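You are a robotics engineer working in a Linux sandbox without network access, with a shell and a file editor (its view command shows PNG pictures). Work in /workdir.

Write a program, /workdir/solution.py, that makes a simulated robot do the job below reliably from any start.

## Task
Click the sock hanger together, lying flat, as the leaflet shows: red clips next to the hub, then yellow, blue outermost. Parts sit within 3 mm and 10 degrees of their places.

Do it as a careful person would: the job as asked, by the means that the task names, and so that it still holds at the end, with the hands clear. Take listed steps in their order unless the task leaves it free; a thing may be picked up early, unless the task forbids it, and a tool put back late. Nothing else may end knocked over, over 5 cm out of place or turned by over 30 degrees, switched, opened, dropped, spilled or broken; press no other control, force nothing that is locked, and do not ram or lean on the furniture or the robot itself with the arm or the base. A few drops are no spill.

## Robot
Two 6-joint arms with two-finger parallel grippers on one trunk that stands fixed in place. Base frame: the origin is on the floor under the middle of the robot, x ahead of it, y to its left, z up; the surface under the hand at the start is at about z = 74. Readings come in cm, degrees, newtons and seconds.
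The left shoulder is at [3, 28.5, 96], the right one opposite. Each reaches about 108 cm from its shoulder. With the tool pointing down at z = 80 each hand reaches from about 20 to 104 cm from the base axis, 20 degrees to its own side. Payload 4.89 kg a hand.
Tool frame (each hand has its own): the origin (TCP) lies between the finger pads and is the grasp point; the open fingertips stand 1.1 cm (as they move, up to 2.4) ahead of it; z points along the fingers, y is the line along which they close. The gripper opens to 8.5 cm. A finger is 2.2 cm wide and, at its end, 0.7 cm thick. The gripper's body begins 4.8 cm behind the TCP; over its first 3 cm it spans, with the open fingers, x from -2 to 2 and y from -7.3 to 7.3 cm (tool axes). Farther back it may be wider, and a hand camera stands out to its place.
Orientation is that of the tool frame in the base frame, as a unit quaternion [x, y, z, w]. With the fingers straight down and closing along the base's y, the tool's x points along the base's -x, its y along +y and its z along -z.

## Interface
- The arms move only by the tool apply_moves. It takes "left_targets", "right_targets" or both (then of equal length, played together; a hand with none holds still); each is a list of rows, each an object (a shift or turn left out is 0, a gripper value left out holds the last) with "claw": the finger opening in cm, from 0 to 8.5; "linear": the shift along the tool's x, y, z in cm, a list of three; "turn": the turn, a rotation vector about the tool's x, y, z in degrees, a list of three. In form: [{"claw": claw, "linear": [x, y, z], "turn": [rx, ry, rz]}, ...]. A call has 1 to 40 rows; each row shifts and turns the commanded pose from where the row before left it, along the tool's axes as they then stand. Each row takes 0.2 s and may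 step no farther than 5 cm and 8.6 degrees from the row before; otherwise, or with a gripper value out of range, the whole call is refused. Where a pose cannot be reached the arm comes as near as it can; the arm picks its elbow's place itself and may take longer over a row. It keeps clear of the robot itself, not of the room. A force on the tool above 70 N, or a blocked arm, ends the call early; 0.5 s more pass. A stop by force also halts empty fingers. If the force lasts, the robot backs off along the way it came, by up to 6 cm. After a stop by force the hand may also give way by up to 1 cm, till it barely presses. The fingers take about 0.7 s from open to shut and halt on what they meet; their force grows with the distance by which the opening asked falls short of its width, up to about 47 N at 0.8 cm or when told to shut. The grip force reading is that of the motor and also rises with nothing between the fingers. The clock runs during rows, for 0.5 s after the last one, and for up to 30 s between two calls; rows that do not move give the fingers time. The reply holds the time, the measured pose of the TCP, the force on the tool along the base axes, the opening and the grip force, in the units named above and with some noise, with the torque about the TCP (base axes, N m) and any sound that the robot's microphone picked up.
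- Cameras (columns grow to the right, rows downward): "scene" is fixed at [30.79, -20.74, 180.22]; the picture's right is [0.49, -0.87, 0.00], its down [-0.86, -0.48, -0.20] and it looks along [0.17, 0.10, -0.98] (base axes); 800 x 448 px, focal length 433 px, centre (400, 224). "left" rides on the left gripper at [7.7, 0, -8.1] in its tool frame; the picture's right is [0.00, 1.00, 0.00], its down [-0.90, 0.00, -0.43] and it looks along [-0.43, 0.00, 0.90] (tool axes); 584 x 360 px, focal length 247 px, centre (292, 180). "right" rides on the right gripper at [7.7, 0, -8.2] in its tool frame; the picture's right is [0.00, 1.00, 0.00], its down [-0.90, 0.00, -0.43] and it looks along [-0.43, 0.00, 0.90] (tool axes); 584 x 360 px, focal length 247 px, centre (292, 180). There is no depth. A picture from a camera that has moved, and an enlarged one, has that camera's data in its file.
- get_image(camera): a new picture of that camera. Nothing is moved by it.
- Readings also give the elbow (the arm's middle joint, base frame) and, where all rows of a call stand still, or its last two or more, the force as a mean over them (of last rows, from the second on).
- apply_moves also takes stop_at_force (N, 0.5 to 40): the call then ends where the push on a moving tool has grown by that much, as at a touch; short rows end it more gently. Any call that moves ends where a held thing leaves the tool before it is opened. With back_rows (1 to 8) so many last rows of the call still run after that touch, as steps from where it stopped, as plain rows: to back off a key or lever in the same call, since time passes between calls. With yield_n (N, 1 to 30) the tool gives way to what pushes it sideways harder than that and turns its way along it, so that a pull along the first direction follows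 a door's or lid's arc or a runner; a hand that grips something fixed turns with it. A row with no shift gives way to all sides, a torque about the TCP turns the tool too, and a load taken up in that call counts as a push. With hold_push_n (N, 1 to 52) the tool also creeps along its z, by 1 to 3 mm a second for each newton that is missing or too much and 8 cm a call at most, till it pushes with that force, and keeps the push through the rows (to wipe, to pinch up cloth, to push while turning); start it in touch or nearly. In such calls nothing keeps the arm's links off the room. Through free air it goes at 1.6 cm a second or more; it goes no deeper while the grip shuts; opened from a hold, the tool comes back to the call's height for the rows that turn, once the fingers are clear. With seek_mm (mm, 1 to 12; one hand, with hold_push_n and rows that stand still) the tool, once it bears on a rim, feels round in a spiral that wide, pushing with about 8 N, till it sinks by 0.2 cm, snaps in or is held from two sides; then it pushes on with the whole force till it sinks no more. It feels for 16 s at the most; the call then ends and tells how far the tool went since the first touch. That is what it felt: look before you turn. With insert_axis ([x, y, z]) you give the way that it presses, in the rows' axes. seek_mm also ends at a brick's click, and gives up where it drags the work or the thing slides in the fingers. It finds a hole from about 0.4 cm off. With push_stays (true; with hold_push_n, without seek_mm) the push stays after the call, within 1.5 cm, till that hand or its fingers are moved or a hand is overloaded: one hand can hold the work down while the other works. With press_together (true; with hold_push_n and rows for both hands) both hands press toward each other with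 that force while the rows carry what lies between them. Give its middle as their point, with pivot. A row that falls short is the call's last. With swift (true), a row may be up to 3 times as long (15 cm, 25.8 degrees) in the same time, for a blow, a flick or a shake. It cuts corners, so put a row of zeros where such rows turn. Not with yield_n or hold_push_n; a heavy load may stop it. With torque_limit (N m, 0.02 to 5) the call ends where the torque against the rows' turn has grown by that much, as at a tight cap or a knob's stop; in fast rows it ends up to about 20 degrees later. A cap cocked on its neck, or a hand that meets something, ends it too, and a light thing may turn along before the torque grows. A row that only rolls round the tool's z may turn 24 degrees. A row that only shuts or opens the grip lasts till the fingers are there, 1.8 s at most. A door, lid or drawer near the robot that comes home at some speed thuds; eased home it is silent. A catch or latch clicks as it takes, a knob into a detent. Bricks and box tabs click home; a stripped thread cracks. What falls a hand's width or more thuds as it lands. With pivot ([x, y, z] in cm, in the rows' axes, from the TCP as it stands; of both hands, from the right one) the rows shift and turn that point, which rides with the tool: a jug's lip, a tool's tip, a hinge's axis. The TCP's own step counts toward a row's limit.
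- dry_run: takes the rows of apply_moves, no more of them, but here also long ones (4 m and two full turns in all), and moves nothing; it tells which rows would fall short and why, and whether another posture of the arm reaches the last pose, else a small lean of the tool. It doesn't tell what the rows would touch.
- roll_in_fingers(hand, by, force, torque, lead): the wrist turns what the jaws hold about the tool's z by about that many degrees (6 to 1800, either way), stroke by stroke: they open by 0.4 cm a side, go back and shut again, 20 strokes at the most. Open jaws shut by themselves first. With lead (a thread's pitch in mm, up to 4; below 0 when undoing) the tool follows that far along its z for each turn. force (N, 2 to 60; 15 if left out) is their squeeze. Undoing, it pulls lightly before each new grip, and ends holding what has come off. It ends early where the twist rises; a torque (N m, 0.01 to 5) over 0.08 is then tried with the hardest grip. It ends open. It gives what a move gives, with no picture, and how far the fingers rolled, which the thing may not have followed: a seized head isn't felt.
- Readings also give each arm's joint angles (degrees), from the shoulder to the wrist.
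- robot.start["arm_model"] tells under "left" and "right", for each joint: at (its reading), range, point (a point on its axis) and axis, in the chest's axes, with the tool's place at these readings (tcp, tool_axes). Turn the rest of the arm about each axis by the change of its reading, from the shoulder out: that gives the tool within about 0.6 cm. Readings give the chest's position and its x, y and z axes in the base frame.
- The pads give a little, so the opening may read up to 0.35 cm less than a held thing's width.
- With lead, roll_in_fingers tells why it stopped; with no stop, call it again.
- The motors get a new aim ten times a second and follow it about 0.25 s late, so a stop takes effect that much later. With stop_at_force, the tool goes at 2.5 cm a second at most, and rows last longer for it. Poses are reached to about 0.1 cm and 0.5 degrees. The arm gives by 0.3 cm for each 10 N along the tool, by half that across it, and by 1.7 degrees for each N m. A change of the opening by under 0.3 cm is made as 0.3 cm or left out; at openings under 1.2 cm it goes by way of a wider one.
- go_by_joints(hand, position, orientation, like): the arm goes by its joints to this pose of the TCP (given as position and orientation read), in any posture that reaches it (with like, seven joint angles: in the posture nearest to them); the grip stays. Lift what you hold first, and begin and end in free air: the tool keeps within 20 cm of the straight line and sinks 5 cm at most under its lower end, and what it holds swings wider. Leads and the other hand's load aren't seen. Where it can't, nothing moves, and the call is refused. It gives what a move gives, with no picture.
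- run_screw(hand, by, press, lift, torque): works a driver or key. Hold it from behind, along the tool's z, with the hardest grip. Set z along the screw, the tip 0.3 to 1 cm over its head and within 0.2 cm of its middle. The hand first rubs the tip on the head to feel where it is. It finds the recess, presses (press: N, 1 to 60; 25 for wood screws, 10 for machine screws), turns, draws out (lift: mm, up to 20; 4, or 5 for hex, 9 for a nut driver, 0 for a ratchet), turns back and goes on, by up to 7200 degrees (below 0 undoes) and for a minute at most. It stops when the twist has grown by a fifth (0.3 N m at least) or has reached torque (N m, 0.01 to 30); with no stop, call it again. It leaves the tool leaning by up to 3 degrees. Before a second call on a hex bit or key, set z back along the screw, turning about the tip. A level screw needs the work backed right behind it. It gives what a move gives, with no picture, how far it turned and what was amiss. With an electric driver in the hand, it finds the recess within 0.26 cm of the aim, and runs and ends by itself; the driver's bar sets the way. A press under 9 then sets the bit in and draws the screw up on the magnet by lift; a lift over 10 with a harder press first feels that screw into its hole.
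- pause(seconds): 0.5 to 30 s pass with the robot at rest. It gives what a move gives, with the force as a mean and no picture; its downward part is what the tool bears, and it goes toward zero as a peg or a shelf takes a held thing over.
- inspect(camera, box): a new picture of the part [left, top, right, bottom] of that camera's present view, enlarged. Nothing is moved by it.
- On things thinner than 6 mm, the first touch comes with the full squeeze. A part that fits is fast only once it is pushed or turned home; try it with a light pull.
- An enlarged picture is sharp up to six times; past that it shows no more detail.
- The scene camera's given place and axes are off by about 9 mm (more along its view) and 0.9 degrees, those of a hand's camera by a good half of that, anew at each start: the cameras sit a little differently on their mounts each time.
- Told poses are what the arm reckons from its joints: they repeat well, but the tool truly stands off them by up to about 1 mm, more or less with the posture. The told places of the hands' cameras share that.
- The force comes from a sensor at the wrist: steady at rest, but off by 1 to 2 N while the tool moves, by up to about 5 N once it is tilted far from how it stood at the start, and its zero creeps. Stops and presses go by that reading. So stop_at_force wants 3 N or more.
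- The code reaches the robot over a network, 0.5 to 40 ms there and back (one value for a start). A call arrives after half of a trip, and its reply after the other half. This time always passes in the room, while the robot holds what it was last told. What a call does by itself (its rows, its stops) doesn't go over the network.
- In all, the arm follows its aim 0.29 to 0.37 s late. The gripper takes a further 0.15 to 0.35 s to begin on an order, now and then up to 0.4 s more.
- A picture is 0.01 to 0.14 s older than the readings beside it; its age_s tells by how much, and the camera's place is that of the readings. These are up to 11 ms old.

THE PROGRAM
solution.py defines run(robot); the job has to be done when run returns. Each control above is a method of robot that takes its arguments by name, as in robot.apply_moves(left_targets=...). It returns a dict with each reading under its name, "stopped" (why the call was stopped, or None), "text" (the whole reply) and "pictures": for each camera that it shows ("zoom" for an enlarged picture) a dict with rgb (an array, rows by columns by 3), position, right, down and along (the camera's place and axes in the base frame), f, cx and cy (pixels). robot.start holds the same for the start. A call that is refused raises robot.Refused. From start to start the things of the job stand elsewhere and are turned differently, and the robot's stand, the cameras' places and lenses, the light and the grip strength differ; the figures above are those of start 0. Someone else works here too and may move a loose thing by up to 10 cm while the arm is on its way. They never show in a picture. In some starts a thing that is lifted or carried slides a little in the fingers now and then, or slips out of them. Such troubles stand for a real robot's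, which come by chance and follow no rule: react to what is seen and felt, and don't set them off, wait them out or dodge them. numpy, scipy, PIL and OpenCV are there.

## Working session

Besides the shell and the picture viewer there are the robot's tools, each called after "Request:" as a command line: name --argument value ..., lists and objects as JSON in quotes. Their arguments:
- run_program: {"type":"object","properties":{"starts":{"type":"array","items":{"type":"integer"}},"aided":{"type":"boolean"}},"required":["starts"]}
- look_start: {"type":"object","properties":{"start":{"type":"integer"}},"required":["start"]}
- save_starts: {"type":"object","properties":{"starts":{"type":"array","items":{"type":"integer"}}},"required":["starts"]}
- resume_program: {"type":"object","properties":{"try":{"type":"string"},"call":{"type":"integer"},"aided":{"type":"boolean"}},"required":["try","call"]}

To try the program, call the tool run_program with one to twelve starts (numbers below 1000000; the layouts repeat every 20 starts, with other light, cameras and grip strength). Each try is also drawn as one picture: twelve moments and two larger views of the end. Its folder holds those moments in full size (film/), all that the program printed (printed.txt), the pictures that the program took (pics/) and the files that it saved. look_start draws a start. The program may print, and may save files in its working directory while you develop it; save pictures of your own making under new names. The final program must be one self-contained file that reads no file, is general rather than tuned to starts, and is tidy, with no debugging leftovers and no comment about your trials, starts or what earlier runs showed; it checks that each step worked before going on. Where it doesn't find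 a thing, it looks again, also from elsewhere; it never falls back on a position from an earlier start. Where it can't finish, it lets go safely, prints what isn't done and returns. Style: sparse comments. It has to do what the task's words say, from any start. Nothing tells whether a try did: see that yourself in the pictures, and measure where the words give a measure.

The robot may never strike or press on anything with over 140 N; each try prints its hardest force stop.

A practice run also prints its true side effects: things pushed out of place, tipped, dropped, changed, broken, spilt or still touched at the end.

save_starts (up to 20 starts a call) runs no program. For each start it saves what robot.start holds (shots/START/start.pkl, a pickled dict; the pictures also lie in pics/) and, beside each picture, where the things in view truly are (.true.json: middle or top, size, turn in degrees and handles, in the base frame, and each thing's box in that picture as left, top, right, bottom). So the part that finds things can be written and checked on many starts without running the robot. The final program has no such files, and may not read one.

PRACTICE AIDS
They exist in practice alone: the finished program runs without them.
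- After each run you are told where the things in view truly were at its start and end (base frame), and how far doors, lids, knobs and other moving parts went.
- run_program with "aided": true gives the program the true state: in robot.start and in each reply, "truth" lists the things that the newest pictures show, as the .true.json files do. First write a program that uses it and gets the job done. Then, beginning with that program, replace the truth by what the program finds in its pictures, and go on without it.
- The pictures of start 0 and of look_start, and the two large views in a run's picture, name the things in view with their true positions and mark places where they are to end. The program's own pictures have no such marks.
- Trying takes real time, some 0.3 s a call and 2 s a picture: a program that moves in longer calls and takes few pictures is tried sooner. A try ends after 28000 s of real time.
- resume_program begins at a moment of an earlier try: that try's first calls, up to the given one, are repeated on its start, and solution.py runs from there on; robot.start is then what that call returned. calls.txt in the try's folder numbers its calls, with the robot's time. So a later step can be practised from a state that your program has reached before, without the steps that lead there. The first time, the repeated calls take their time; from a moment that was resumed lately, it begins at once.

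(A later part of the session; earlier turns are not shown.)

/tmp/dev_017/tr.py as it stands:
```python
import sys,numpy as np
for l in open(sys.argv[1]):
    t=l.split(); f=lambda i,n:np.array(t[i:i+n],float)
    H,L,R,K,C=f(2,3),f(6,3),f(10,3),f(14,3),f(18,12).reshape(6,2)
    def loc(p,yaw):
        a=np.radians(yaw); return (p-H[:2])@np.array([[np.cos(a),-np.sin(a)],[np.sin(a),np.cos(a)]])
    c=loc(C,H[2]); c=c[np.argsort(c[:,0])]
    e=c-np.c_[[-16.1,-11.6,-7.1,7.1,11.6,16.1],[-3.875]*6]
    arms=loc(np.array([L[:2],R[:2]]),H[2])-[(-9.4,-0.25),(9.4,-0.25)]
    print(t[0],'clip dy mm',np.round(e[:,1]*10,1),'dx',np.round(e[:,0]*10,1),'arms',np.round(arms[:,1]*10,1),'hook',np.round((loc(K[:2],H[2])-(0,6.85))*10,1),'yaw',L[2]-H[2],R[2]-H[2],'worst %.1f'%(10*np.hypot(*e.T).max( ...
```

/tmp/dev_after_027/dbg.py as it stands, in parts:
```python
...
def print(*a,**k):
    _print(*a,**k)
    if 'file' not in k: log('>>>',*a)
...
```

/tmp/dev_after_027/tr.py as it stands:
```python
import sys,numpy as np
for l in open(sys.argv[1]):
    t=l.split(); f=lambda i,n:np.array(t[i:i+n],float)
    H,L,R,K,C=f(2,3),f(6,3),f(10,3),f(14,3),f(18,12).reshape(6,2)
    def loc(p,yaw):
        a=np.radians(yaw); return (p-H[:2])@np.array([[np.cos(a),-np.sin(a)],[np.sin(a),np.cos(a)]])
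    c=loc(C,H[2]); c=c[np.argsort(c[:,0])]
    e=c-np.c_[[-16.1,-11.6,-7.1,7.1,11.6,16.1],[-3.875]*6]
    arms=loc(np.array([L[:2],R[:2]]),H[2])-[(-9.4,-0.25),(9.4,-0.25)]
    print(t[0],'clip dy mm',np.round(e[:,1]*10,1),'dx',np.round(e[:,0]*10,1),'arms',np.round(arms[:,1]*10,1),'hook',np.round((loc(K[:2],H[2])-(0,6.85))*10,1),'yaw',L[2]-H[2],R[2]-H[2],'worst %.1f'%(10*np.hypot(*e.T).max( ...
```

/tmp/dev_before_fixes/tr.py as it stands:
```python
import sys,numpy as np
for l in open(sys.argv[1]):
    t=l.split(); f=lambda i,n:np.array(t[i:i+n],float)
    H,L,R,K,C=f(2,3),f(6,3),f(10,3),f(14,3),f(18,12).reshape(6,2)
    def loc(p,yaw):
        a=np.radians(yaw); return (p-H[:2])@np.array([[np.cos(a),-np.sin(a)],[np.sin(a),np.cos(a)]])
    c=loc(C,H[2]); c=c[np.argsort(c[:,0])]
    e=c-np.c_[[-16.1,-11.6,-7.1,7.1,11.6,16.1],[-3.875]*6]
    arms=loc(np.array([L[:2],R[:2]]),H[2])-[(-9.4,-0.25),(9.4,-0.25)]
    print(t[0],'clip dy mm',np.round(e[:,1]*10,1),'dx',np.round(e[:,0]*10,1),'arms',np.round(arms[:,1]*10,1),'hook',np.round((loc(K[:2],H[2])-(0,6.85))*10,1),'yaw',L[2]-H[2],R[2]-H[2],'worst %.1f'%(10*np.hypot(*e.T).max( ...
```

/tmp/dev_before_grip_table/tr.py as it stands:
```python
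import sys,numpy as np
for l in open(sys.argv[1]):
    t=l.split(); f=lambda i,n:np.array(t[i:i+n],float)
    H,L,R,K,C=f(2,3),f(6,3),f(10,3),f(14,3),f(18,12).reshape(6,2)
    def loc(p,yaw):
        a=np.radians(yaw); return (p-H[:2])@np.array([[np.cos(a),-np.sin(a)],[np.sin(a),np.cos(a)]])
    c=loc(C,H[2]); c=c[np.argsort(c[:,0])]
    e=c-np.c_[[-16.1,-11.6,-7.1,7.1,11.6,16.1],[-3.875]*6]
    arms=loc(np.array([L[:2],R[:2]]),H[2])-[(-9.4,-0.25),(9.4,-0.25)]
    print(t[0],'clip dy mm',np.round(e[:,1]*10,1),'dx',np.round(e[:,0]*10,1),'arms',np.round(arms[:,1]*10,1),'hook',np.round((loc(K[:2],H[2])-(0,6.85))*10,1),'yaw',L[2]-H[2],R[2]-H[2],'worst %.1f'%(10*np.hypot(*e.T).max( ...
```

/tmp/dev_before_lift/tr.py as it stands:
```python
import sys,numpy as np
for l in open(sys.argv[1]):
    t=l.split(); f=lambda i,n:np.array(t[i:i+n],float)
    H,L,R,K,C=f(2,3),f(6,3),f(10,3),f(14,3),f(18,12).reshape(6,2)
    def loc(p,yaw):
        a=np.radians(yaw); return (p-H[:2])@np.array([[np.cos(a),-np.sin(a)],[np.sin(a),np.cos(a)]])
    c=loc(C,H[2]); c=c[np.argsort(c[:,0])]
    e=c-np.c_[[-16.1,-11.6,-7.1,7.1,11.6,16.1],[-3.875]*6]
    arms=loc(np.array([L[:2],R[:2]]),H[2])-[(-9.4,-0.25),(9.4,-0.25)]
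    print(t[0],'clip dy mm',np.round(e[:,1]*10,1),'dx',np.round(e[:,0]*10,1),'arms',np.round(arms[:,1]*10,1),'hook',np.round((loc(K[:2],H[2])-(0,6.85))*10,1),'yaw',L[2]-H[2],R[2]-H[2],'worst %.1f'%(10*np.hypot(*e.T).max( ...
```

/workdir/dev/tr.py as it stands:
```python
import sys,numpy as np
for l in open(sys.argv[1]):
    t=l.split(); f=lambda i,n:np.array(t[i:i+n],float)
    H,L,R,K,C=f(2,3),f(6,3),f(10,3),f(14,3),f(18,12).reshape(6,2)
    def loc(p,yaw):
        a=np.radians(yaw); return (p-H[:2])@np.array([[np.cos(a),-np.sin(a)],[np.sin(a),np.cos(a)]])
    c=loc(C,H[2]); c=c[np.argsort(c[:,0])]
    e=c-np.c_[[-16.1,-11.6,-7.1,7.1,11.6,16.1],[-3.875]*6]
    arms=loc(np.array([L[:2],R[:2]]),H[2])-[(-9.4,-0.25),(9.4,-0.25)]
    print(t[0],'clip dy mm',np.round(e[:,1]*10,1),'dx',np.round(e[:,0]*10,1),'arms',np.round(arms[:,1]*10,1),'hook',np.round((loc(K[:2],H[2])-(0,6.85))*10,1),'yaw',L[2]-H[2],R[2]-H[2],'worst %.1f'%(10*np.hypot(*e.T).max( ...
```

Request:
run_program --starts '[510,511,512,513,514,515,516,517,518,519]'

```text
start 510: the program ran to its end; ended at 553 s after 314 calls; force stops 0; side effects: none; picture: runs/030_start510/film.png
truly, at the start (base frame, cm): hanger hub middle [60.4, 11.4, 75.0], turned -89.0 degrees; left hanger arm middle [60.0, 50.8, 75.2], turned -9.0 degrees; right hanger arm middle [58.8, 45.5, 75.2], turned -9.0 degrees; hanger hook middle [63.9, 38.8, 75.2], turned -99.0 degrees; hub cover middle [50.6, 41.0, 75.0], turned -99.0 degrees; red sock clip middle [64.2, -12.5, 75.1], turned -94.0 degrees; yellow sock clip middle [50.5, -22.0, 75.1], turned -94.0 degrees; blue sock clip middle [50.9, -16.9, 75.1], turned -94.0 degrees; red sock clip middle [63.5, -22.9, 75.1], turned -94.0 degrees; yellow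 sock clip middle [51.2, -11.7, 75.1], turned -94.0 degrees; blue sock clip middle [63.8, -17.7, 75.1], turned -94.0 degrees; grey clip tray middle [56.1, -17.2, 74.5], turned -94.0 degrees; grey arm tray middle [58.9, 44.9, 74.5], turned -99.0 degrees; sock hanger leaflet middle [87.4, 14.5, 87.3], turned -92.0 degrees
truly, at the end (base frame, cm): hanger hub middle [58.8, 14.5, 75.1], turned -76.0 degrees; left hanger arm middle [56.3, 23.6, 74.7], turned -76.0 degrees; right hanger arm middle [60.8, 5.3, 74.7], turned -76.0 degrees; hanger hook middle [65.4, 16.2, 74.7], turned -76.0 degrees; hub cover middle [58.8, 14.5, 76.0], turned -177.0 degrees; red sock clip middle [56.7, 6.7, 74.6], turned -75.0 degrees; yellow sock clip middle [52.2, 24.8, 74.6], turned -76.0 degrees; blue sock clip middle [51.1, 29.2, 74.6], turned -76.0 degrees; red sock clip middle [53.3, 20.5, 74.6], turned -76.0 degrees; yellow sock clip middle [57.8, 2.3, 74.6], turned -76.0 degrees; blue sock clip middle [58.9, -2.0, 74.6], turned -76.0 degrees; grey arm tray middle [58.9, 44.9, 74.5], turned -99.0 degrees; sock hanger leaflet middle [87.4, 14.5, 87.3], turned -92.0 degrees
Trying again: the red clip of the right arm slipped out
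Trying again: the red clip of the right arm had rolled over
The hanger is clicked together.

start 511: the program ran to its end; ended at 457 s after 263 calls; force stops 0; side effects: none; picture: runs/030_start511/film.png
truly, at the start (base frame, cm): hanger hub middle [58.0, -7.5, 75.0], turned -103.0 degrees; left hanger arm middle [57.7, 31.1, 75.2], turned 1.0 degrees; right hanger arm middle [57.4, 25.7, 75.2], turned 1.0 degrees; hanger hook middle [63.7, 20.0, 75.2], turned -89.0 degrees; hub cover middle [49.0, 18.7, 75.0], turned -160.0 degrees; red sock clip middle [65.0, -31.6, 75.1], turned -81.0 degrees; yellow sock clip middle [53.9, -43.9, 75.1], turned -81.0 degrees; blue sock clip middle [53.0, -38.8, 75.1], turned -81.0 degrees; red sock clip middle [66.7, -41.9, 75.1], turned -81.0 degrees; yellow sock clip middle [52.2, -33.7, 75.1], turned -81.0 degrees; blue sock clip middle [65.9, -36.7, 75.1], turned -81.0 degrees; grey clip tray middle [58.2, -38.0, 74.5], turned -81.0 degrees; grey arm tray middle [57.6, 25.2, 74.5], turned -89.0 degrees; sock hanger leaflet middle [86.8, 0.4, 87.3], turned -82.0 degrees
truly, at the end (base frame, cm): hanger hub middle [58.3, -7.9, 75.1], turned -104.0 degrees; left hanger arm middle [60.2, 1.3, 74.7], turned -103.0 degrees; right hanger arm middle [55.9, -17.0, 74.7], turned -104.0 degrees; hanger hook middle [65.0, -9.6, 74.7], turned -104.0 degrees; hub cover middle [58.3, -7.9, 76.0], turned 160.0 degrees; red sock clip middle [52.9, -13.9, 74.6], turned -104.0 degrees; yellow sock clip middle [51.8, -18.3, 74.6], turned -104.0 degrees; blue sock clip middle [50.8, -22.7, 74.6], turned -104.0 degrees; red sock clip middle [56.2, -0.1, 74.6], turned -103.0 degrees; yellow sock clip middle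 [57.2, 4.3, 74.6], turned -104.0 degrees; blue sock clip middle [58.2, 8.6, 74.6], turned -103.0 degrees; grey clip tray middle [58.2, -38.0, 74.5], turned -81.0 degrees; grey arm tray middle [57.8, 25.2, 74.5], turned -90.0 degrees
Trying again: the fingers did not get the cover
The hanger is clicked together.

start 512: the program ran to its end; ended at 428 s after 260 calls; force stops 0; side effects: none; picture: runs/030_start512/film.png
truly, at the start (base frame, cm): hanger hub middle [61.6, 0.7, 75.0], turned -77.0 degrees; left hanger arm middle [55.1, 35.6, 75.2], turned -1.0 degrees; right hanger arm middle [54.6, 30.2, 75.2], turned -1.0 degrees; hanger hook middle [60.6, 24.3, 75.2], turned -91.0 degrees; hub cover middle [47.2, 24.6, 75.0], turned -91.0 degrees; red sock clip middle [64.2, -27.1, 75.1], turned -85.0 degrees; yellow sock clip middle [52.1, -38.5, 75.1], turned -85.0 degrees; blue sock clip middle [51.6, -33.3, 75.1], turned -85.0 degrees; red sock clip middle [65.0, -37.4, 75.1], turned -85.0 degrees; yellow sock clip middle [51.2, -28.1, 75.1], turned -85.0 degrees; blue sock clip middle [64.6, -32.3, 75.1], turned -85.0 degrees; grey clip tray middle [56.9, -32.9, 74.5], turned -85.0 degrees; grey arm tray middle [54.8, 29.7, 74.5], turned -91.0 degrees; sock hanger leaflet middle [87.7, 2.1, 87.3], turned -97.0 degrees
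truly, at the end (base frame, cm): hanger hub middle [61.7, 0.3, 75.1], turned -79.0 degrees; left hanger arm middle [59.6, 9.4, 74.7], turned -79.0 degrees; right hanger arm middle [63.3, -9.0, 74.7], turned -79.0 degrees; hanger hook middle [68.4, 1.5, 74.7], turned -79.0 degrees; hub cover middle [61.7, 0.3, 76.0], turned -108.0 degrees; red sock clip middle [59.3, -7.4, 74.6], turned -79.0 degrees; yellow sock clip middle [60.2, -11.9, 74.6], turned -79.0 degrees; blue sock clip middle [54.8, 15.3, 74.6], turned -79.0 degrees; red sock clip middle [56.5, 6.5, 74.6], turned -79.0 degrees; yellow sock clip middle [55.7, 10.9, 74.6], turned -79.0 degrees; blue sock clip middle [61.0, -16.3, 74.6], turned -78.0 degrees; grey clip tray middle [56.9, -32.9, 74.5], turned -85.0 degrees; grey arm tray middle [54.8, 29.7, 74.5], turned -91.0 degrees
The hanger is clicked together.

start 513: the program ran to its end; ended at 441 s after 275 calls; force stops 0; side effects: none; picture: runs/030_start513/film.png
truly, at the start (base frame, cm): hanger hub middle [71.5, 2.2, 75.0], turned -72.0 degrees; left hanger arm middle [67.8, 40.8, 75.2], turned -1.0 degrees; right hanger arm middle [67.3, 35.4, 75.2], turned -1.0 degrees; hanger hook middle [73.4, 29.5, 75.2], turned -91.0 degrees; hub cover middle [60.0, 29.8, 75.0], turned -91.0 degrees; red sock clip middle [71.8, -21.3, 75.1], turned -86.0 degrees; yellow sock clip middle [59.6, -32.6, 75.1], turned -86.0 degrees; blue sock clip middle [59.2, -27.4, 75.1], turned -86.0 degrees; red sock clip middle [72.6, -31.7, 75.1], turned -86.0 degrees; yellow sock clip middle [58.9, -22.2, 75.1], turned -86.0 degrees; blue sock clip middle [72.2, -26.5, 75.1], turned -86.0 degrees; grey arm tray middle [67.5, 34.9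, 74.5], turned -91.0 degrees; grey clip tray middle [64.5, -27.0, 74.5], turned -86.0 degrees; sock hanger leaflet middle [93.6, -1.3, 87.3], turned -92.0 degrees
truly, at the end (base frame, cm): hanger hub middle [67.2, 5.1, 75.1], turned -60.0 degrees; left hanger arm middle [62.3, 13.2, 74.7], turned -60.0 degrees; right hanger arm middle [71.7, -3.1, 74.7], turned -60.0 degrees; hanger hook middle [73.2, 8.5, 74.7], turned -60.0 degrees; hub cover middle [67.2, 5.1, 76.0], turned -92.0 degrees; red sock clip middle [67.4, -3.0, 74.6], turned -60.0 degrees; yellow sock clip middle [58.1, 13.3, 74.6], turned -60.0 degrees; blue sock clip middle [71.9, -10.7, 74.6], turned -60.0 degrees; red sock clip middle [60.4, 9.4, 74.6], turned -60.0 degrees; yellow sock clip middle [69.7, -6.9, 74.7], turned -60.0 degrees; blue sock clip middle [55.9, 17.2, 74.6], turned -60.0 degrees; grey arm tray middle [67.5, 34.9, 74.5], turned -91.0 degrees; grey clip tray middle [64.5, -27.0, 74.5], turned -86.0 degrees
The hanger is clicked together.

start 514: the program ran to its end; ended at 493 s after 289 calls; force stops 1, the hardest at 70 N; side effects: none; picture: runs/030_start514/film.png
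truly, at the start (base frame, cm): hanger hub middle [61.7, 6.0, 75.0], turned -82.0 degrees; left hanger arm middle [55.8, 40.7, 75.2], turned -6.0 degrees; right hanger arm middle [54.9, 35.3, 75.2], turned -6.0 degrees; hanger hook middle [60.4, 28.9, 75.2], turned -96.0 degrees; hub cover middle [47.0, 30.4, 75.0], turned -96.0 degrees; red sock clip middle [66.3, -22.3, 75.1], turned -85.0 degrees; yellow sock clip middle [54.3, -33.8, 75.1], turned -85.0 degrees; blue sock clip middle [53.8, -28.7, 75.1], turned -85.0 degrees; red sock clip middle [67.2, -32.7, 75.1], turned -85.0 degrees; yellow sock clip middle [53.3, -23.5, 75.1], turned -85.0 degrees; blue sock clip middle [66.7, -27.5, 75.1], turned -85.0 degrees; grey clip tray middle [59.1, -28.2, 74.5], turned -85.0 degrees; grey arm tray middle [55.0, 34.8, 74.5], turned -96.0 degrees; sock hanger leaflet middle [89.0, -0.8, 87.3], turned -91.0 degrees
truly, at the end (base frame, cm): hanger hub middle [62.3, 4.5, 75.1], turned -57.0 degrees; left hanger arm middle [56.9, 12.2, 74.7], turned -57.0 degrees; right hanger arm middle [67.2, -3.5, 74.7], turned -57.0 degrees; hanger hook middle [68.0, 8.2, 74.7], turned -57.0 degrees; hub cover middle [62.3, 4.5, 76.0], turned -115.0 degrees; red sock clip middle [62.9, -3.6, 74.6], turned -57.0 degrees; yellow sock clip middle [52.7, 12.0, 74.6], turned -56.0 degrees; blue sock clip middle [67.8, -11.1, 74.6], turned -57.0 degrees; red sock clip middle [55.1, 8.3, 74.6], turned -57.0 degrees; yellow sock clip middle [65.3, -7.3, 74.6], turned -57.0 degrees; blue sock clip middle [50.2, 15.8, 74.6], turned -56.0 degrees; grey arm tray middle [55.0, 34.8, 74.5], turned -96.0 degrees; grey clip tray middle [59.1, -28.2, 74.5], turned -85.0 degrees
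Trying again: the hub is not where it was
The hanger is clicked together.

start 515: the program ran to its end; ended at 511 s after 287 calls; force stops 0; side effects: none; picture: runs/030_start515/film.png
truly, at the start (base frame, cm): hanger hub middle [47.1, -0.5, 75.0], turned -83.0 degrees; left hanger arm middle [45.8, 36.3, 75.2], turned 2.0 degrees; right hanger arm middle [45.5, 30.9, 75.2], turned 2.0 degrees; hanger hook middle [51.9, 25.2, 75.2], turned -88.0 degrees; hub cover middle [38.4, 24.9, 75.0], turned -88.0 degrees; red sock clip middle [55.7, -26.2, 75.1], turned -86.0 degrees; yellow sock clip middle [43.5, -37.6, 75.1], turned -86.0 degrees; blue sock clip middle [43.1, -32.4, 75.1], turned -86.0 degrees; red sock clip middle [56.5, -36.6, 75.1], turned -86.0 degrees; yellow sock clip middle [42.7, -27.2, 75.1], turned -86.0 degrees; blue sock clip middle [56.1, -31.4, 75.1], turned -86.0 degrees; grey arm tray middle [45.8, 30.3, 74.5], turned -88.0 degrees; grey clip tray middle [48.4, -32.0, 74.5], turned -86.0 degrees; sock hanger leaflet middle [77.7, -9.2, 87.3], turned -84.0 degrees
truly, at the end (base frame, cm): hanger hub middle [47.4, -0.7, 75.1], turned -84.0 degrees; left hanger arm middle [46.1, 8.6, 74.7], turned -84.0 degrees; right hanger arm middle [48.1, -10.1, 74.7], turned -84.0 degrees; hanger hook middle [54.2, 0.0, 74.7], turned -84.0 degrees; hub cover middle [47.4, -0.7, 76.0], turned -173.0 degrees; red sock clip middle [44.3, -8.2, 74.6], turned -83.0 degrees; yellow sock clip middle [42.3, 10.4, 74.6], turned -84.0 degrees; blue sock clip middle [41.8, 14.9, 74.6], turned -84.0 degrees; red sock clip middle [42.8, 5.9, 74.6], turned -83.0 degrees; yellow sock clip middle [44.8, -12.6, 74.6], turned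 -84.0 degrees; blue sock clip middle [45.2, -17.1, 74.6], turned -84.0 degrees; grey clip tray middle [48.4, -32.0, 74.5], turned -86.0 degrees; grey arm tray middle [45.8, 30.3, 74.5], turned -88.0 degrees
Trying again: the right arm slipped out
The hanger is clicked together.

start 516: the program ran to its end; ended at 465 s after 278 calls; force stops 0; side effects: none; picture: runs/030_start516/film.png
truly, at the start (base frame, cm): hanger hub middle [72.6, 9.1, 75.0], turned -113.0 degrees; left hanger arm middle [67.2, 46.2, 75.2], turned 2.0 degrees; right hanger arm middle [66.9, 40.8, 75.2], turned 2.0 degrees; hanger hook middle [73.3, 35.2, 75.2], turned -88.0 degrees; hub cover middle [59.8, 34.8, 75.0], turned -88.0 degrees; red sock clip middle [74.3, -18.7, 75.1], turned -89.0 degrees; yellow sock clip middle [61.4, -29.3, 75.1], turned -89.0 degrees; blue sock clip middle [61.3, -24.1, 75.1], turned -89.0 degrees; red sock clip middle [74.4, -29.1, 75.1], turned -89.0 degrees; yellow sock clip middle [61.3, -18.9, 75.1], turned -89.0 degrees; blue sock clip middle [74.3, -23.9, 75.1], turned -89.0 degrees; grey clip tray middle [66.6, -24.0, 74.5], turned -89.0 degrees; grey arm tray middle [67.2, 40.3, 74.5], turned -88.0 degrees; sock hanger leaflet middle [94.5, 3.0, 87.3], turned -91.0 degrees
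truly, at the end (base frame, cm): hanger hub middle [68.0, 9.0, 75.1], turned -70.0 degrees; left hanger arm middle [64.5, 17.7, 74.7], turned -70.0 degrees; right hanger arm middle [70.9, 0.1, 74.7], turned -70.0 degrees; hanger hook middle [74.4, 11.3, 74.7], turned -70.0 degrees; hub cover middle [68.0, 9.0, 76.0], turned -159.0 degrees; red sock clip middle [66.8, 1.0, 74.6], turned -70.0 degrees; yellow sock clip middle [60.3, 18.5, 74.6], turned -70.0 degrees; blue sock clip middle [69.8, -7.4, 74.6], turned -70.0 degrees; red sock clip middle [61.9, 14.3, 74.6], turned -69.0 degrees; yellow sock clip middle [68.3, -3.2, 74.6], turned -70.0 degrees; blue sock clip middle [58.8, 22.8, 74.6], turned -70.0 degrees; grey arm tray middle [67.2, 40.3, 74.5], turned -88.0 degrees; sock hanger leaflet middle [94.5, 3.0, 87.3], turned -91.0 degrees
The hanger is clicked together.

start 517: the program ran to its end; ended at 481 s after 277 calls; force stops 0; side effects: none; picture: runs/030_start517/film.png
truly, at the start (base frame, cm): hanger hub middle [61.3, 13.2, 75.0], turned -129.0 degrees; left hanger arm middle [59.5, 50.9, 75.2], turned -6.0 degrees; right hanger arm middle [58.5, 45.6, 75.2], turned -6.0 degrees; hanger hook middle [64.0, 39.1, 75.2], turned -96.0 degrees; hub cover middle [50.7, 40.7, 75.0], turned -96.0 degrees; red sock clip middle [62.0, -11.6, 75.1], turned -89.0 degrees; yellow sock clip middle [49.1, -22.1, 75.1], turned -89.0 degrees; blue sock clip middle [49.1, -16.9, 75.1], turned -89.0 degrees; red sock clip middle [62.1, -22.0, 75.1], turned -89.0 degrees; yellow sock clip middle [49.0, -11.8, 75.1], turned -89.0 degrees; blue sock clip middle [62.1, -16.8, 75.1], turned -89.0 degrees; grey clip tray middle [54.4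, -16.9, 74.5], turned -89.0 degrees; grey arm tray middle [58.7, 45.0, 74.5], turned -96.0 degrees; sock hanger leaflet middle [83.0, 7.8, 87.3], turned -81.0 degrees
truly, at the end (base frame, cm): hanger hub middle [54.8, 14.9, 75.1], turned -85.0 degrees; left hanger arm middle [53.7, 24.3, 74.7], turned -85.0 degrees; right hanger arm middle [55.3, 5.5, 74.7], turned -85.0 degrees; hanger hook middle [61.6, 15.5, 74.7], turned -85.0 degrees; hub cover middle [54.8, 14.9, 76.0], turned -125.0 degrees; red sock clip middle [51.5, 7.5, 74.6], turned -86.0 degrees; yellow sock clip middle [49.9, 26.1, 74.6], turned -85.0 degrees; blue sock clip middle [49.5, 30.6, 74.6], turned -85.0 degrees; red sock clip middle [50.3, 21.6, 74.6], turned -85.0 degrees; yellow sock clip middle [51.9, 3.0, 74.6], turned -85.0 degrees; blue sock clip middle [52.2, -1.5, 74.6], turned -85.0 degrees; grey arm tray middle [58.7, 45.0, 74.5], turned -96.0 degrees; sock hanger leaflet middle [83.0, 7.8, 87.3], turned -81.0 degrees
Trying again: the blue clip of the right arm is not where it was
The hanger is clicked together.

start 518: the program ran to its end; ended at 466 s after 264 calls; force stops 0; side effects: none; picture: runs/030_start518/film.png
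truly, at the start (base frame, cm): hanger hub middle [51.9, 0.0, 75.0], turned -86.0 degrees; left hanger arm middle [53.4, 35.8, 75.2], turned 12.0 degrees; right hanger arm middle [48.6, 30.3, 75.2], turned 5.0 degrees; hanger hook middle [55.2, 25.1, 75.2], turned -85.0 degrees; hub cover middle [41.8, 23.9, 75.0], turned -85.0 degrees; red sock clip middle [53.3, -29.2, 75.1], turned -91.0 degrees; yellow sock clip middle [40.1, -39.3, 75.1], turned -91.0 degrees; blue sock clip middle [40.2, -34.1, 75.1], turned -91.0 degrees; red sock clip middle [53.1, -39.6, 75.1], turned -91.0 degrees; yellow sock clip middle [40.3, -28.9, 75.1], turned -91.0 degrees; blue sock clip middle [53.2, -34.4, 75.1], turned -91.0 degrees; grey clip tray middle [45.5, -34.2, 74.5], turned -91.0 degrees; sock hanger leaflet middle [77.7, -8.6, 87.3], turned -80.0 degrees; grey arm tray middle [48.8, 29.8, 74.5], turned -85.0 degrees
truly, at the end (base frame, cm): hanger hub middle [48.2, -1.7, 75.1], turned -85.0 degrees; left hanger arm middle [47.1, 7.6, 74.7], turned -85.0 degrees; right hanger arm middle [48.8, -11.1, 74.7], turned -85.0 degrees; hanger hook middle [55.0, -1.1, 74.7], turned -85.0 degrees; hub cover middle [48.2, -1.7, 76.0], turned -169.0 degrees; red sock clip middle [45.0, -9.2, 74.6], turned -84.0 degrees; yellow sock clip middle [43.3, 9.5, 74.6], turned -84.0 degrees; blue sock clip middle [45.8, -18.1, 74.6], turned -85.0 degrees; red sock clip middle [43.7, 5.0, 74.6], turned -84.0 degrees; yellow sock clip middle [45.4, -13.6, 74.6], turned -85.0 degrees; blue sock clip middle [42.9, 14.0, 74.6], turned -85.0 degrees; grey clip tray middle [45.5, -34.2, 74.5], turned -91.0 degrees; grey arm tray middle [48.8, 29.8, 74.5], turned -85.0 degrees
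The hanger is clicked together.

start 519: the program ran to its end; ended at 538 s after 312 calls; force stops 0; side effects: none; picture: runs/030_start519/film.png
truly, at the start (base frame, cm): hanger hub middle [67.2, 5.4, 75.0], turned -76.0 degrees; left hanger arm middle [60.5, 45.6, 75.2], turned -3.0 degrees; right hanger arm middle [59.9, 40.2, 75.2], turned -3.0 degrees; hanger hook middle [65.7, 34.1, 75.2], turned -93.0 degrees; hub cover middle [55.2, 33.6, 75.0], turned 154.0 degrees; red sock clip middle [68.3, -17.7, 75.1], turned -89.0 degrees; yellow sock clip middle [55.6, -28.4, 75.1], turned -89.0 degrees; blue sock clip middle [55.5, -23.2, 75.1], turned -89.0 degrees; red sock clip middle [68.6, -28.1, 75.1], turned -89.0 degrees; yellow sock clip middle [55.3, -18.0, 75.1], turned -89.0 degrees; blue sock clip middle [68.4, -22.9, 75.1], turned -89.0 degrees; grey clip tray middle [60.7, -23.1, 74.5], turned -89.0 degrees; grey arm tray middle [60.0, 39.7, 74.5], turned -93.0 degrees
truly, at the end (base frame, cm): hanger hub middle [63.5, 9.6, 75.1], turned -73.0 degrees; left hanger arm middle [60.5, 18.5, 74.7], turned -73.0 degrees; right hanger arm middle [66.1, 0.6, 74.7], turned -73.0 degrees; hanger hook middle [70.1, 11.7, 74.7], turned -73.0 degrees; hub cover middle [63.5, 9.6, 76.0], turned 77.0 degrees; red sock clip middle [61.9, 1.7, 74.6], turned -73.0 degrees; yellow sock clip middle [56.4, 19.6, 74.6], turned -74.0 degrees; blue sock clip middle [64.6, -6.9, 74.6], turned -73.0 degrees; red sock clip middle [57.7, 15.3, 74.6], turned -73.0 degrees; yellow sock clip middle [63.2, -2.6, 74.6], turned -73.0 degrees; blue sock clip middle [55.0, 23.8, 74.6], turned -73.0 degrees; grey arm tray middle [60.0, 39.7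, 74.5], turned -93.0 degrees; grey clip tray middle [60.7, -23.1, 74.5], turned -89.0 degrees
Trying again: the left arm slipped out
Trying again: the yellow clip of the left arm is not where it was
The hanger is clicked together.
```

```bash
cd /workdir && cmp solution.py runs/030_start510/solution.py && cat > dev/truth/030.txt <<'E'
510 H 58.8 14.5 -76 L 56.3 23.6 -76 R 60.8 5.3 -76 K 65.4 16.2 -76 C 56.7 6.7 52.2 24.8 51.1 29.2 53.3 20.5 57.8 2.3 58.9 -2.0
511 H 58.3 -7.9 -104 L 60.2 1.3 -103 R 55.9 -17.0 -104 K 65.0 -9.6 -104 C 52.9 -13.9 51.8 -18.3 50.8 -22.7 56.2 -0.1 57.2 4.3 58.2 8.6
512 H 61.7 0.3 -79 L 59.6 9.4 -79 R 63.3 -9.0 -79 K 68.4 1.5 -79 C 59.3 -7.4 60.2 -11.9 54.8 15.3 56.5 6.5 55.7 10.9 61.0 -16.3
513 H 67.2 5.1 -60 L 62.3 13.2 -60 R 71.7 -3.1 -60 K 73.2 8.5 -60 C 67.4 -3.0 58.1 13.3 71.9 -10.7 60.4 9.4 69.7 -6.9 55.9 17.2
514 H 62.3 4.5 -57 L 56.9 12.2 -57 R 67.2 -3.5 -57 K 68.0 8.2 -57 C 62.9 -3.6 52.7 12.0 67.8 -11.1 55.1 8.3 65.3 -7.3 50.2 15.8
515 H 47.4 -0.7 -84 L 46.1 8.6 -84 R 48.1 -10.1 -84 K 54.2 0.0 -84 C 44.3 -8.2 42.3 10.4 41.8 14.9 42.8 5.9 44.8 -12.6 45.2 -17.1
516 H 68.0 9.0 -70 L 64.5 17.7 -70 R 70.9 0.1 -70 K 74.4 11.3 -70 C 66.8 1.0 60.3 18.5 69.8 -7.4 61.9 14.3 68.3 -3.2 58.8 22.8
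517 H 54.8 14.9 -85 L 53.7 24.3 -85 R 55.3 5.5 -85 K 61.6 15.5 -85 C 51.5 7.5 49.9 26.1 49.5 30.6 50.3 21.6 51.9 3.0 52.2 -1.5
518 H 48.2 -1.7 -85 L 47.1 7.6 -85 R 48.8 -11.1 -85 K 55.0 -1.1 -85 C 45.0 -9.2 43.3 9.5 45.8 -18.1 43.7 5.0 45.4 -13.6 42.9 14.0
519 H 63.5 9.6 -73 L 60.5 18.5 -73 R 66.1 0.6 -73 K 70.1 11.7 -73 C 61.9 1.7 56.4 19.6 64.6 -6.9 57.7 15.3 63.2 -2.6 55.0 23.8
E
python3 dev/tr.py dev/truth/030.txt; awk '{printf "%s:%s%s ", $1,$2,substr($4,1,1)}' runs/030_start514/calls.txt | cut -c700-2900; echo; grep -v "apply_moves$\|inspect$\|get_image$" runs/030_start514/calls.txt; ls runs/019_start114; W=190 ./lg.sh 019_start114 2>/dev/null | grep -n -B12 -A8 "70\b.*N\|above\b.*70\|force on the tool [a-bd-z]" | grep -v "above seat" | head -60
```

```text
510 clip dy mm [-0.4 -0.4 -0.1 -0.5 -0.5 -0.2] dx [-0.3  0.1 -0.5 -0.4 -0.  -0.7] arms [ 0.3 -0.4] hook [-0.5 -0.3] yaw 0.0 0.0 worst 0.7
511 clip dy mm [-2.1 -1.4 -0.5  0.9  0.8  1.8] dx [1.1 0.3 0.4 0.3 0.6 0.7] arms [-1.3  1.2] hook [0.3 0.6] yaw 1.0 0.0 worst 2.4
512 clip dy mm [-0.4  0.1 -0.5  0.5  0.7  0.2] dx [0.6 0.5 0.2 0.  0.9 0.6] arms [-0.8  0.5] hook [ 1.  -0.4] yaw 0.0 0.0 worst 1.2
513 clip dy mm [ 1.4  0.9  1.4 -0.   0.4  0.5] dx [-0.3 -0.5 -0.2  0.1  0.4 -0.7] arms [0.6 0.5] hook [0.6 0.5] yaw 0.0 0.0 worst 1.4
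514 clip dy mm [-1.2 -0.9 -0.9 -0.3 -0.4 -0.1] dx [ 0.3  0.8 -0.1  0.2 -0.7 -0.2] arms [-0.9  0. ] hook [ 0.  -0.5] yaw 0.0 0.0 worst 1.2
515 clip dy mm [-0.6 -0.4 -0.1  0.1  0.5 -0.3] dx [ 0.   0.3  0.6  0.3 -0.4 -0.2] arms [-0.7 -0.4] hook [ 0.1 -0.1] yaw 0.0 0.0 worst 0.6
516 clip dy mm [-0.5 -1.1 -0.4  0.1 -0.2 -0.4] dx [-0.1  0.4  0.3  0.1 -0.3 -0.7] arms [-0.6 -0.7] hook [ 0.3 -0.5] yaw 0.0 0.0 worst 1.2
517 clip dy mm [-0.4 -0.3 -0.2 -0.6 -0.5 -1.4] dx [-0.   0.2  0.3 -0.2  0.   0.1] arms [-0.3 -0.7] hook [-0.1 -0.2] yaw 0.0 0.0 worst 1.4
518 clip dy mm [-0.4 -0.3 -0.2  0.3  0.5  0.5] dx [-0.   0.2  0.3  0.9  0.1  0.3] arms [-0.4  0.3] hook [-0.1 -0.2] yaw 0.0 0.0 worst 1.0
519 clip dy mm [-1.   0.1 -0.1  0.4  0.2  1. ] dx [ 0.4 -0.4 -0.5 -0.1 -0.2  0. ] arms [-0.2  1.1] hook [-0.8  0.8] yaw 0.0 0.0 worst 1.1
i 78:158.6i 79:158.9i 80:159.4i 81:159.9i 82:160.4i 83:161.3i 84:161.9i 85:164.6a 86:164.7g 87:168.7a 88:172.1a 89:172.1g 90:172.6i 91:175.3a 92:175.3g 93:180.3a 94:186.2a 95:186.2i 96:188.0a 97:190.2a 98:192.1a 99:192.1i 100:194.6a 101:196.0a 102:197.4a 103:199.4a 104:199.4i 105:203.2a 106:203.3i 107:205.4a 108:207.6a 109:209.4a 110:209.4i 111:214.2a 112:214.3i 113:215.8a 114:219.5a 115:219.5i 116:220.5a 117:221.3a 118:222.2a 119:223.0a 120:223.8a 121:224.8a 122:226.3a 123:228.3a 124:228.3i 125:232.1a 126:232.1i 127:234.1a 128:236.4a 129:238.2a 130:238.2i 131:242.9a 132:242.9i 133:244.7a 134:248.1a 135:248.1i 136:249.6a 137:250.9a 138:250.9i 139:251.8a 140:252.7a 141:253.5a 142:254.3a 143:255.2a 144:257.0a 145:259.1a 146:259.1i 147:262.6a 148:262.6i 149:264.7a 150:266.9a 151:268.7a 152:268.8i 153:272.8a 154:272.8i 155:274.4a 156:278.1a 157:279.0a 158:279.8a 159:280.6a 160:281.4a 161:282.3a 162:284.3a 163:286.4a 164:286.4i 165:290.1a 166:290.1i 167:292.0a 168:294.3a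 169:296.1a 170:296.1i 171:299.9a 172:299.9i 173:301.7a 174:304.9a 175:305.8a 176:306.6a 177:307.4a 178:308.3a 179:310.1a 180:312.1a 181:312.2i 182:318.0a 183:323.1a 184:323.1i 185:325.1a 186:327.4a 187:329.2a 188:329.2i 189:333.0a 190:333.0i 191:334.8a 192:338.5a 193:339.4a 194:340.2a 195:341.0a 196:341.9a 197:342.7a 198:343.5a 199:345.9a 200:347.9a 201:347.9i 202:351.7a 203:351.8i 204:354.2a 205:356.4a 206:358.2a 207:358.2i 208:362.8a 209:362.8i 210:364.7a 211:368.3a 212:369.2a 213:370.0a 214:370.8a 215:371.6a 216:373.3a 217:375.3a 218:375.4i 219:379.4a 220:379.4i 221:381.4a 222:383.6a 223:385.4a 224:385.4i 225:389.2a 226:389.2i 227:391.1a 228:394.5a 229:395.3a 230:396.1a 231:397.0a 232:397.8a 233:398.6a 234:400.5a 235:402.5a 236:402.6i 237:406.4a 238:406.4i 239:408.5a 240:410.7a 241:412.5a 242:412.5i 243:417.7a 244:417.8i 245:419.6a 246:423.4a 247:424.2a 248:425.0a 249:425.9a 250:426.7a 251:427.5a 252:429.4a 253:431.4a 254:431.4i 255:436.0a 256:436.1i 257:438.1a 258:440.3a 259:442.1a 260:442.1i 261:445.7a 262:445.7i 263:447.6a 264:451.2a 265:452.1a 266:452.9a 267:453.7a 268:454.6a 269:455.4a 270:457.2a 271:459.3a 272:459.3i 273:462.4a 274:462.5i 275:464.5a 276:466.7a 277:468.5a 278:468.6i 279:473.7a

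calls.txt
film
film.png
log.txt
map.png
ov001_recognise_hub.jpg
ov002_recognise_right_arm.jpg
ov003_mirrored_left_arm.jpg
ov004_recognise_right_arm.jpg
ov005_recognise_left_arm.jpg
ov006_mirrored_right_arm.jpg
ov007_recognise_hook.jpg
ov008_recognise_cover.jpg
ov009_recognise_clip.jpg
ov010_recognise_clip.jpg
ov011_recognise_clip.jpg
ov012_recognise_clip.jpg
ov013_recognise_clip.jpg
ov014_recognise_clip.jpg
ov015_calibrate_hub.jpg
ov016_calibrate_hub.jpg
ov017_calibrate_hub.jpg
ov018_calibrate_hub.jpg
ov019_measure_hub.jpg
ov020_pick_held_hub.jpg
ov021_measure_hub.jpg
ov022_measure_right_arm.jpg
ov023_measure_right_arm.jpg
ov024_pick_held_right_arm.jpg
ov025_thread_held_right_arm.jpg
ov026_thread_hub.jpg
ov027_straighten_held_right_arm.jpg
ov028_straighten_hub.jpg
ov029_on_seat_right_arm.jpg
ov030_on_seat_hub.jpg
ov031_measure_left_arm.jpg
ov032_measure_left_arm.jpg
ov033_pick_held_left_arm.jpg
ov034_thread_held_left_arm.jpg
ov035_thread_hub.jpg
ov036_straighten_held_left_arm.jpg
ov037_straighten_hub.jpg
ov038_straighten_held_left_arm.jpg
ov039_straighten_hub.jpg
ov040_on_seat_left_arm.jpg
ov041_on_seat_hub.jpg
ov042__do_hub.jpg
ov043__do_right_arm.jpg
ov044__do_left_arm.jpg
ov045__do_hub.jpg
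ov046__do_right_arm.jpg
ov047__do_left_arm.jpg
pics
printed.txt
solution.py
views.pkl
59- ov027 straighten held right arm score 0.78 n 124 moved [-0.00 -0.00 0.00 | 0.0 -0.0 0.2]
60- ov028 straighten hub score 0.90 n 232 moved [-0.01 -0.01 0.01 | -0.1 0.1 0.0] at [61.53 5.9 73.93] yaw -55.0 tilt 0.2
61- t89 l feel<thread<click [63.58 3.13 77. ] yaw -55 miss [ 0.01 -0.02 0.47] F [-0.1 -0.4 1.4] w 2.2 FORCE
63- t90 l press [63.59 3.12 76.98] yaw -55 miss [ 0.01 -0.01 0.23] F [ 0.1 -0.3 4.9] w 2.2 
64- t91 l press [63.6 3.11 76.96] yaw -55 miss [ 0.02 -0.02 0.46] F [-1.1 0.5 11.8] w 2.2 
65- t92 l press [63.62 3.1 76.92] yaw -55 miss [ 0.04 -0.03 0.67] F [-1.1 -0.8 16.4] w 2.2 
66- t92 l press [63.62 3.1 76.92] yaw -55 miss [ 0.04 -0.03 0.92] F [-0.1 -0.4 19.9] w 2.2 
67- t93 l press [63.63 3.08 76.91] yaw -55 miss [ 0.05 -0.05 1.16] F [-1.6 1. 26.5] w 2.2 
68- t94 l press [63.61 3.08 76.81] yaw -55 miss [ 0.03 -0.05 1.31] F [-4. 2. 31.4] w 2.2 
69- t95 l press [63.64 3.11 76.82] yaw -55 miss [ 0.06 -0.02 1.57] F [-3.7 3.1 34.7] w 2.2 
70- t96 l press [63.64 3.13 76.81] yaw -55 miss [0.06 0. 1.81] F [-7.5 4. 40.2] w 2.2 
71: t97 l press [63.73 3.15 76.83] yaw -55 miss [0.15 0.02 2.08] F [-0.2 -0.4 5. ] w 2.2 the force on the tool passed i
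72- t99 l let_go [63.71 3.17 76.83] yaw -55 miss [-0.02 0.02 0. ] F [-0.1 -0.4 -0.1] w 3.21 ['heard: snap']
73- t101 l move<let_go<click [63.69 3.12 82.72] yaw -55 miss [-0.04 -0.03 -0.11] F [ 0.1 -0.4 -0.6] w 3.21 
74- ov029 on_seat right arm score 0.95 n 185 moved [0.05 0.12 -0.04 | -0.4 -0.1 -0.1] at [62.87 4.21 73.88] yaw -55.1 tilt 0.4
75- ov030 on_seat hub score 0.86 n 206 moved [0.04 0.13 0.01 | 0.0 0.1 0.2] at [61.67 5.94 73.92] yaw -54.8 tilt 0.1
76- CHECK right arm True
77-MOUNTED right arm real 144
78- t105 l move<travel<pick [61.96 40.26 82.93] yaw -6 miss [-0.01 -0.03 -0.09] F [-0.2 -0.6 -0.2] w 3.6 
79- ov031 measure left arm score 0.95 n 293 moved [-0.18 -0.12 -0.00 | -0.1 0.2 -0.3] at [63.07 40.05 74.42] yaw -6.2 tilt 0.3
```

View /workdir/runs/030_start514/film.png

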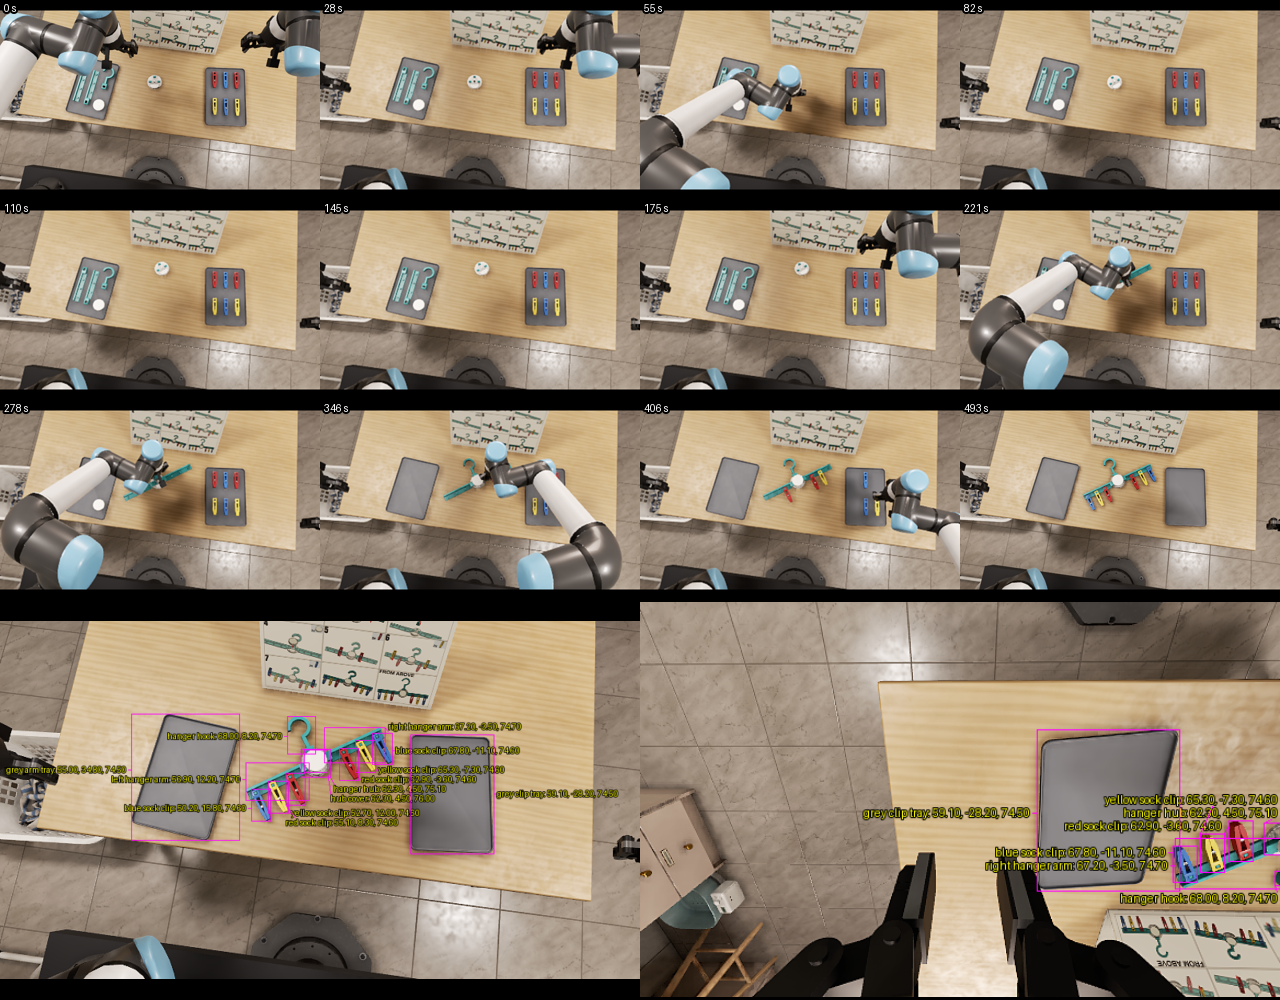

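```bash
cd /workdir && cp solution.py /tmp/solution_final_v2.py && cat > solution.py <<'E'
def run(robot):
    print(robot.start.get('stopped'))
    print(robot.start.get('text'))
E
```

```text
(no output)
```

Request:
resume_program --try "030_start514" --call 121

```text
start 514: the program ran to its end; ended at 225 s after 0 calls; force stops 1, the hardest at 70 N; side effects: sh hub is still touched; sh arm right is still touched; picture: runs/031_start514/film.png
truly, at the start (base frame, cm): hanger hub middle [61.7, 6.0, 75.0], turned -82.0 degrees; left hanger arm middle [55.8, 40.7, 75.2], turned -6.0 degrees; right hanger arm middle [54.9, 35.3, 75.2], turned -6.0 degrees; hanger hook middle [60.4, 28.9, 75.2], turned -96.0 degrees; hub cover middle [47.0, 30.4, 75.0], turned -96.0 degrees; red sock clip middle [66.3, -22.3, 75.1], turned -85.0 degrees; yellow sock clip middle [54.3, -33.8, 75.1], turned -85.0 degrees; blue sock clip middle [53.8, -28.7, 75.1], turned -85.0 degrees; red sock clip middle [67.2, -32.7, 75.1], turned -85.0 degrees; yellow sock clip middle [53.3, -23.5, 75.1], turned -85.0 degrees; blue sock clip middle [66.7, -27.5, 75.1], turned -85.0 degrees; grey clip tray middle [59.1, -28.2, 74.5], turned -85.0 degrees; grey arm tray middle [55.0, 34.8, 74.5], turned -96.0 degrees; sock hanger leaflet middle [89.0, -0.8, 87.3], turned -91.0 degrees
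truly, at the end (base frame, cm): hanger hub middle [61.9, 4.5, 75.0], turned -55.0 degrees; left hanger arm middle [55.8, 40.7, 75.2], turned -6.0 degrees; right hanger arm middle [67.1, -3.3, 74.8], turned -55.0 degrees; hanger hook middle [60.4, 28.9, 75.2], turned -96.0 degrees; hub cover middle [47.0, 30.4, 75.0], turned -96.0 degrees; red sock clip middle [66.3, -22.3, 75.1], turned -85.0 degrees; yellow sock clip middle [54.3, -33.8, 75.1], turned -85.0 degrees; blue sock clip middle [53.8, -28.7, 75.1], turned -85.0 degrees; red sock clip middle [67.2, -32.7, 75.1], turned -85.0 degrees; yellow sock clip middle [53.3, -23.5, 75.1], turned -85.0 degrees; blue sock clip middle [66.7, -27.5, 75.1], turned -85.0 degrees; sock hanger leaflet middle [89.0, -0.8, 87.3], turned -91.0 degrees; grey clip tray middle [59.1, -28.2, 74.5], turned -85.0 degrees; grey arm tray middle [55.0, 34.8, 74.5], turned -96.0 degrees
stopped in row 1 (left hand): the force on the tool passed its limit at 70 N (the readings are from after the stop); the commanded pose is now the measured one
time: 224.8
left_position: [63.75, 1.8, 76.95]
left_orientation: [0.459, 0.888, -0.015, 0.029]
left_wrist_force: [-0.1, -0.5, 1.1]
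left_moment: [0.18, -0.06, 0.01]
left_gripper_width: 2.2
left_finger_force: 50.1
left_joint angles: [23.2, 42.8, 0.0, 90.1, 136.1, 88.0, -31.5]
left_elbow: [32.29, 30.03, 127.2]
right_position: [44.94, -49.96, 106.12]
right_orientation: [-0.001, 1.0, 0.001, -0.001]
right_wrist_force: [0.0, 1.1, 1.1]
right_moment: [-0.14, 0.0, 0.0]
right_gripper_width: 8.53
right_finger_force: 0.1
right_joint angles: [-31.2, -15.2, 0.0, 115.0, 99.7, 90.0, -31.4]
right_elbow: [-3.21, -35.6, 137.01]
left joints allow a turn about the tool's z of: [140.0, -200.0]
chest position: [-0.01, 0.01, 96.01]
chest axes: [[1.0, 0.0, 0.0002], [0.0, 1.0, 0.0], [-0.0002, 0.0, 1.0]]
stops so far: 1, the hardest at 70 N
stopped in row 1 (left hand): the force on the tool passed its limit at 70 N (the readings are from after the stop); the commanded pose is now the measured one
```

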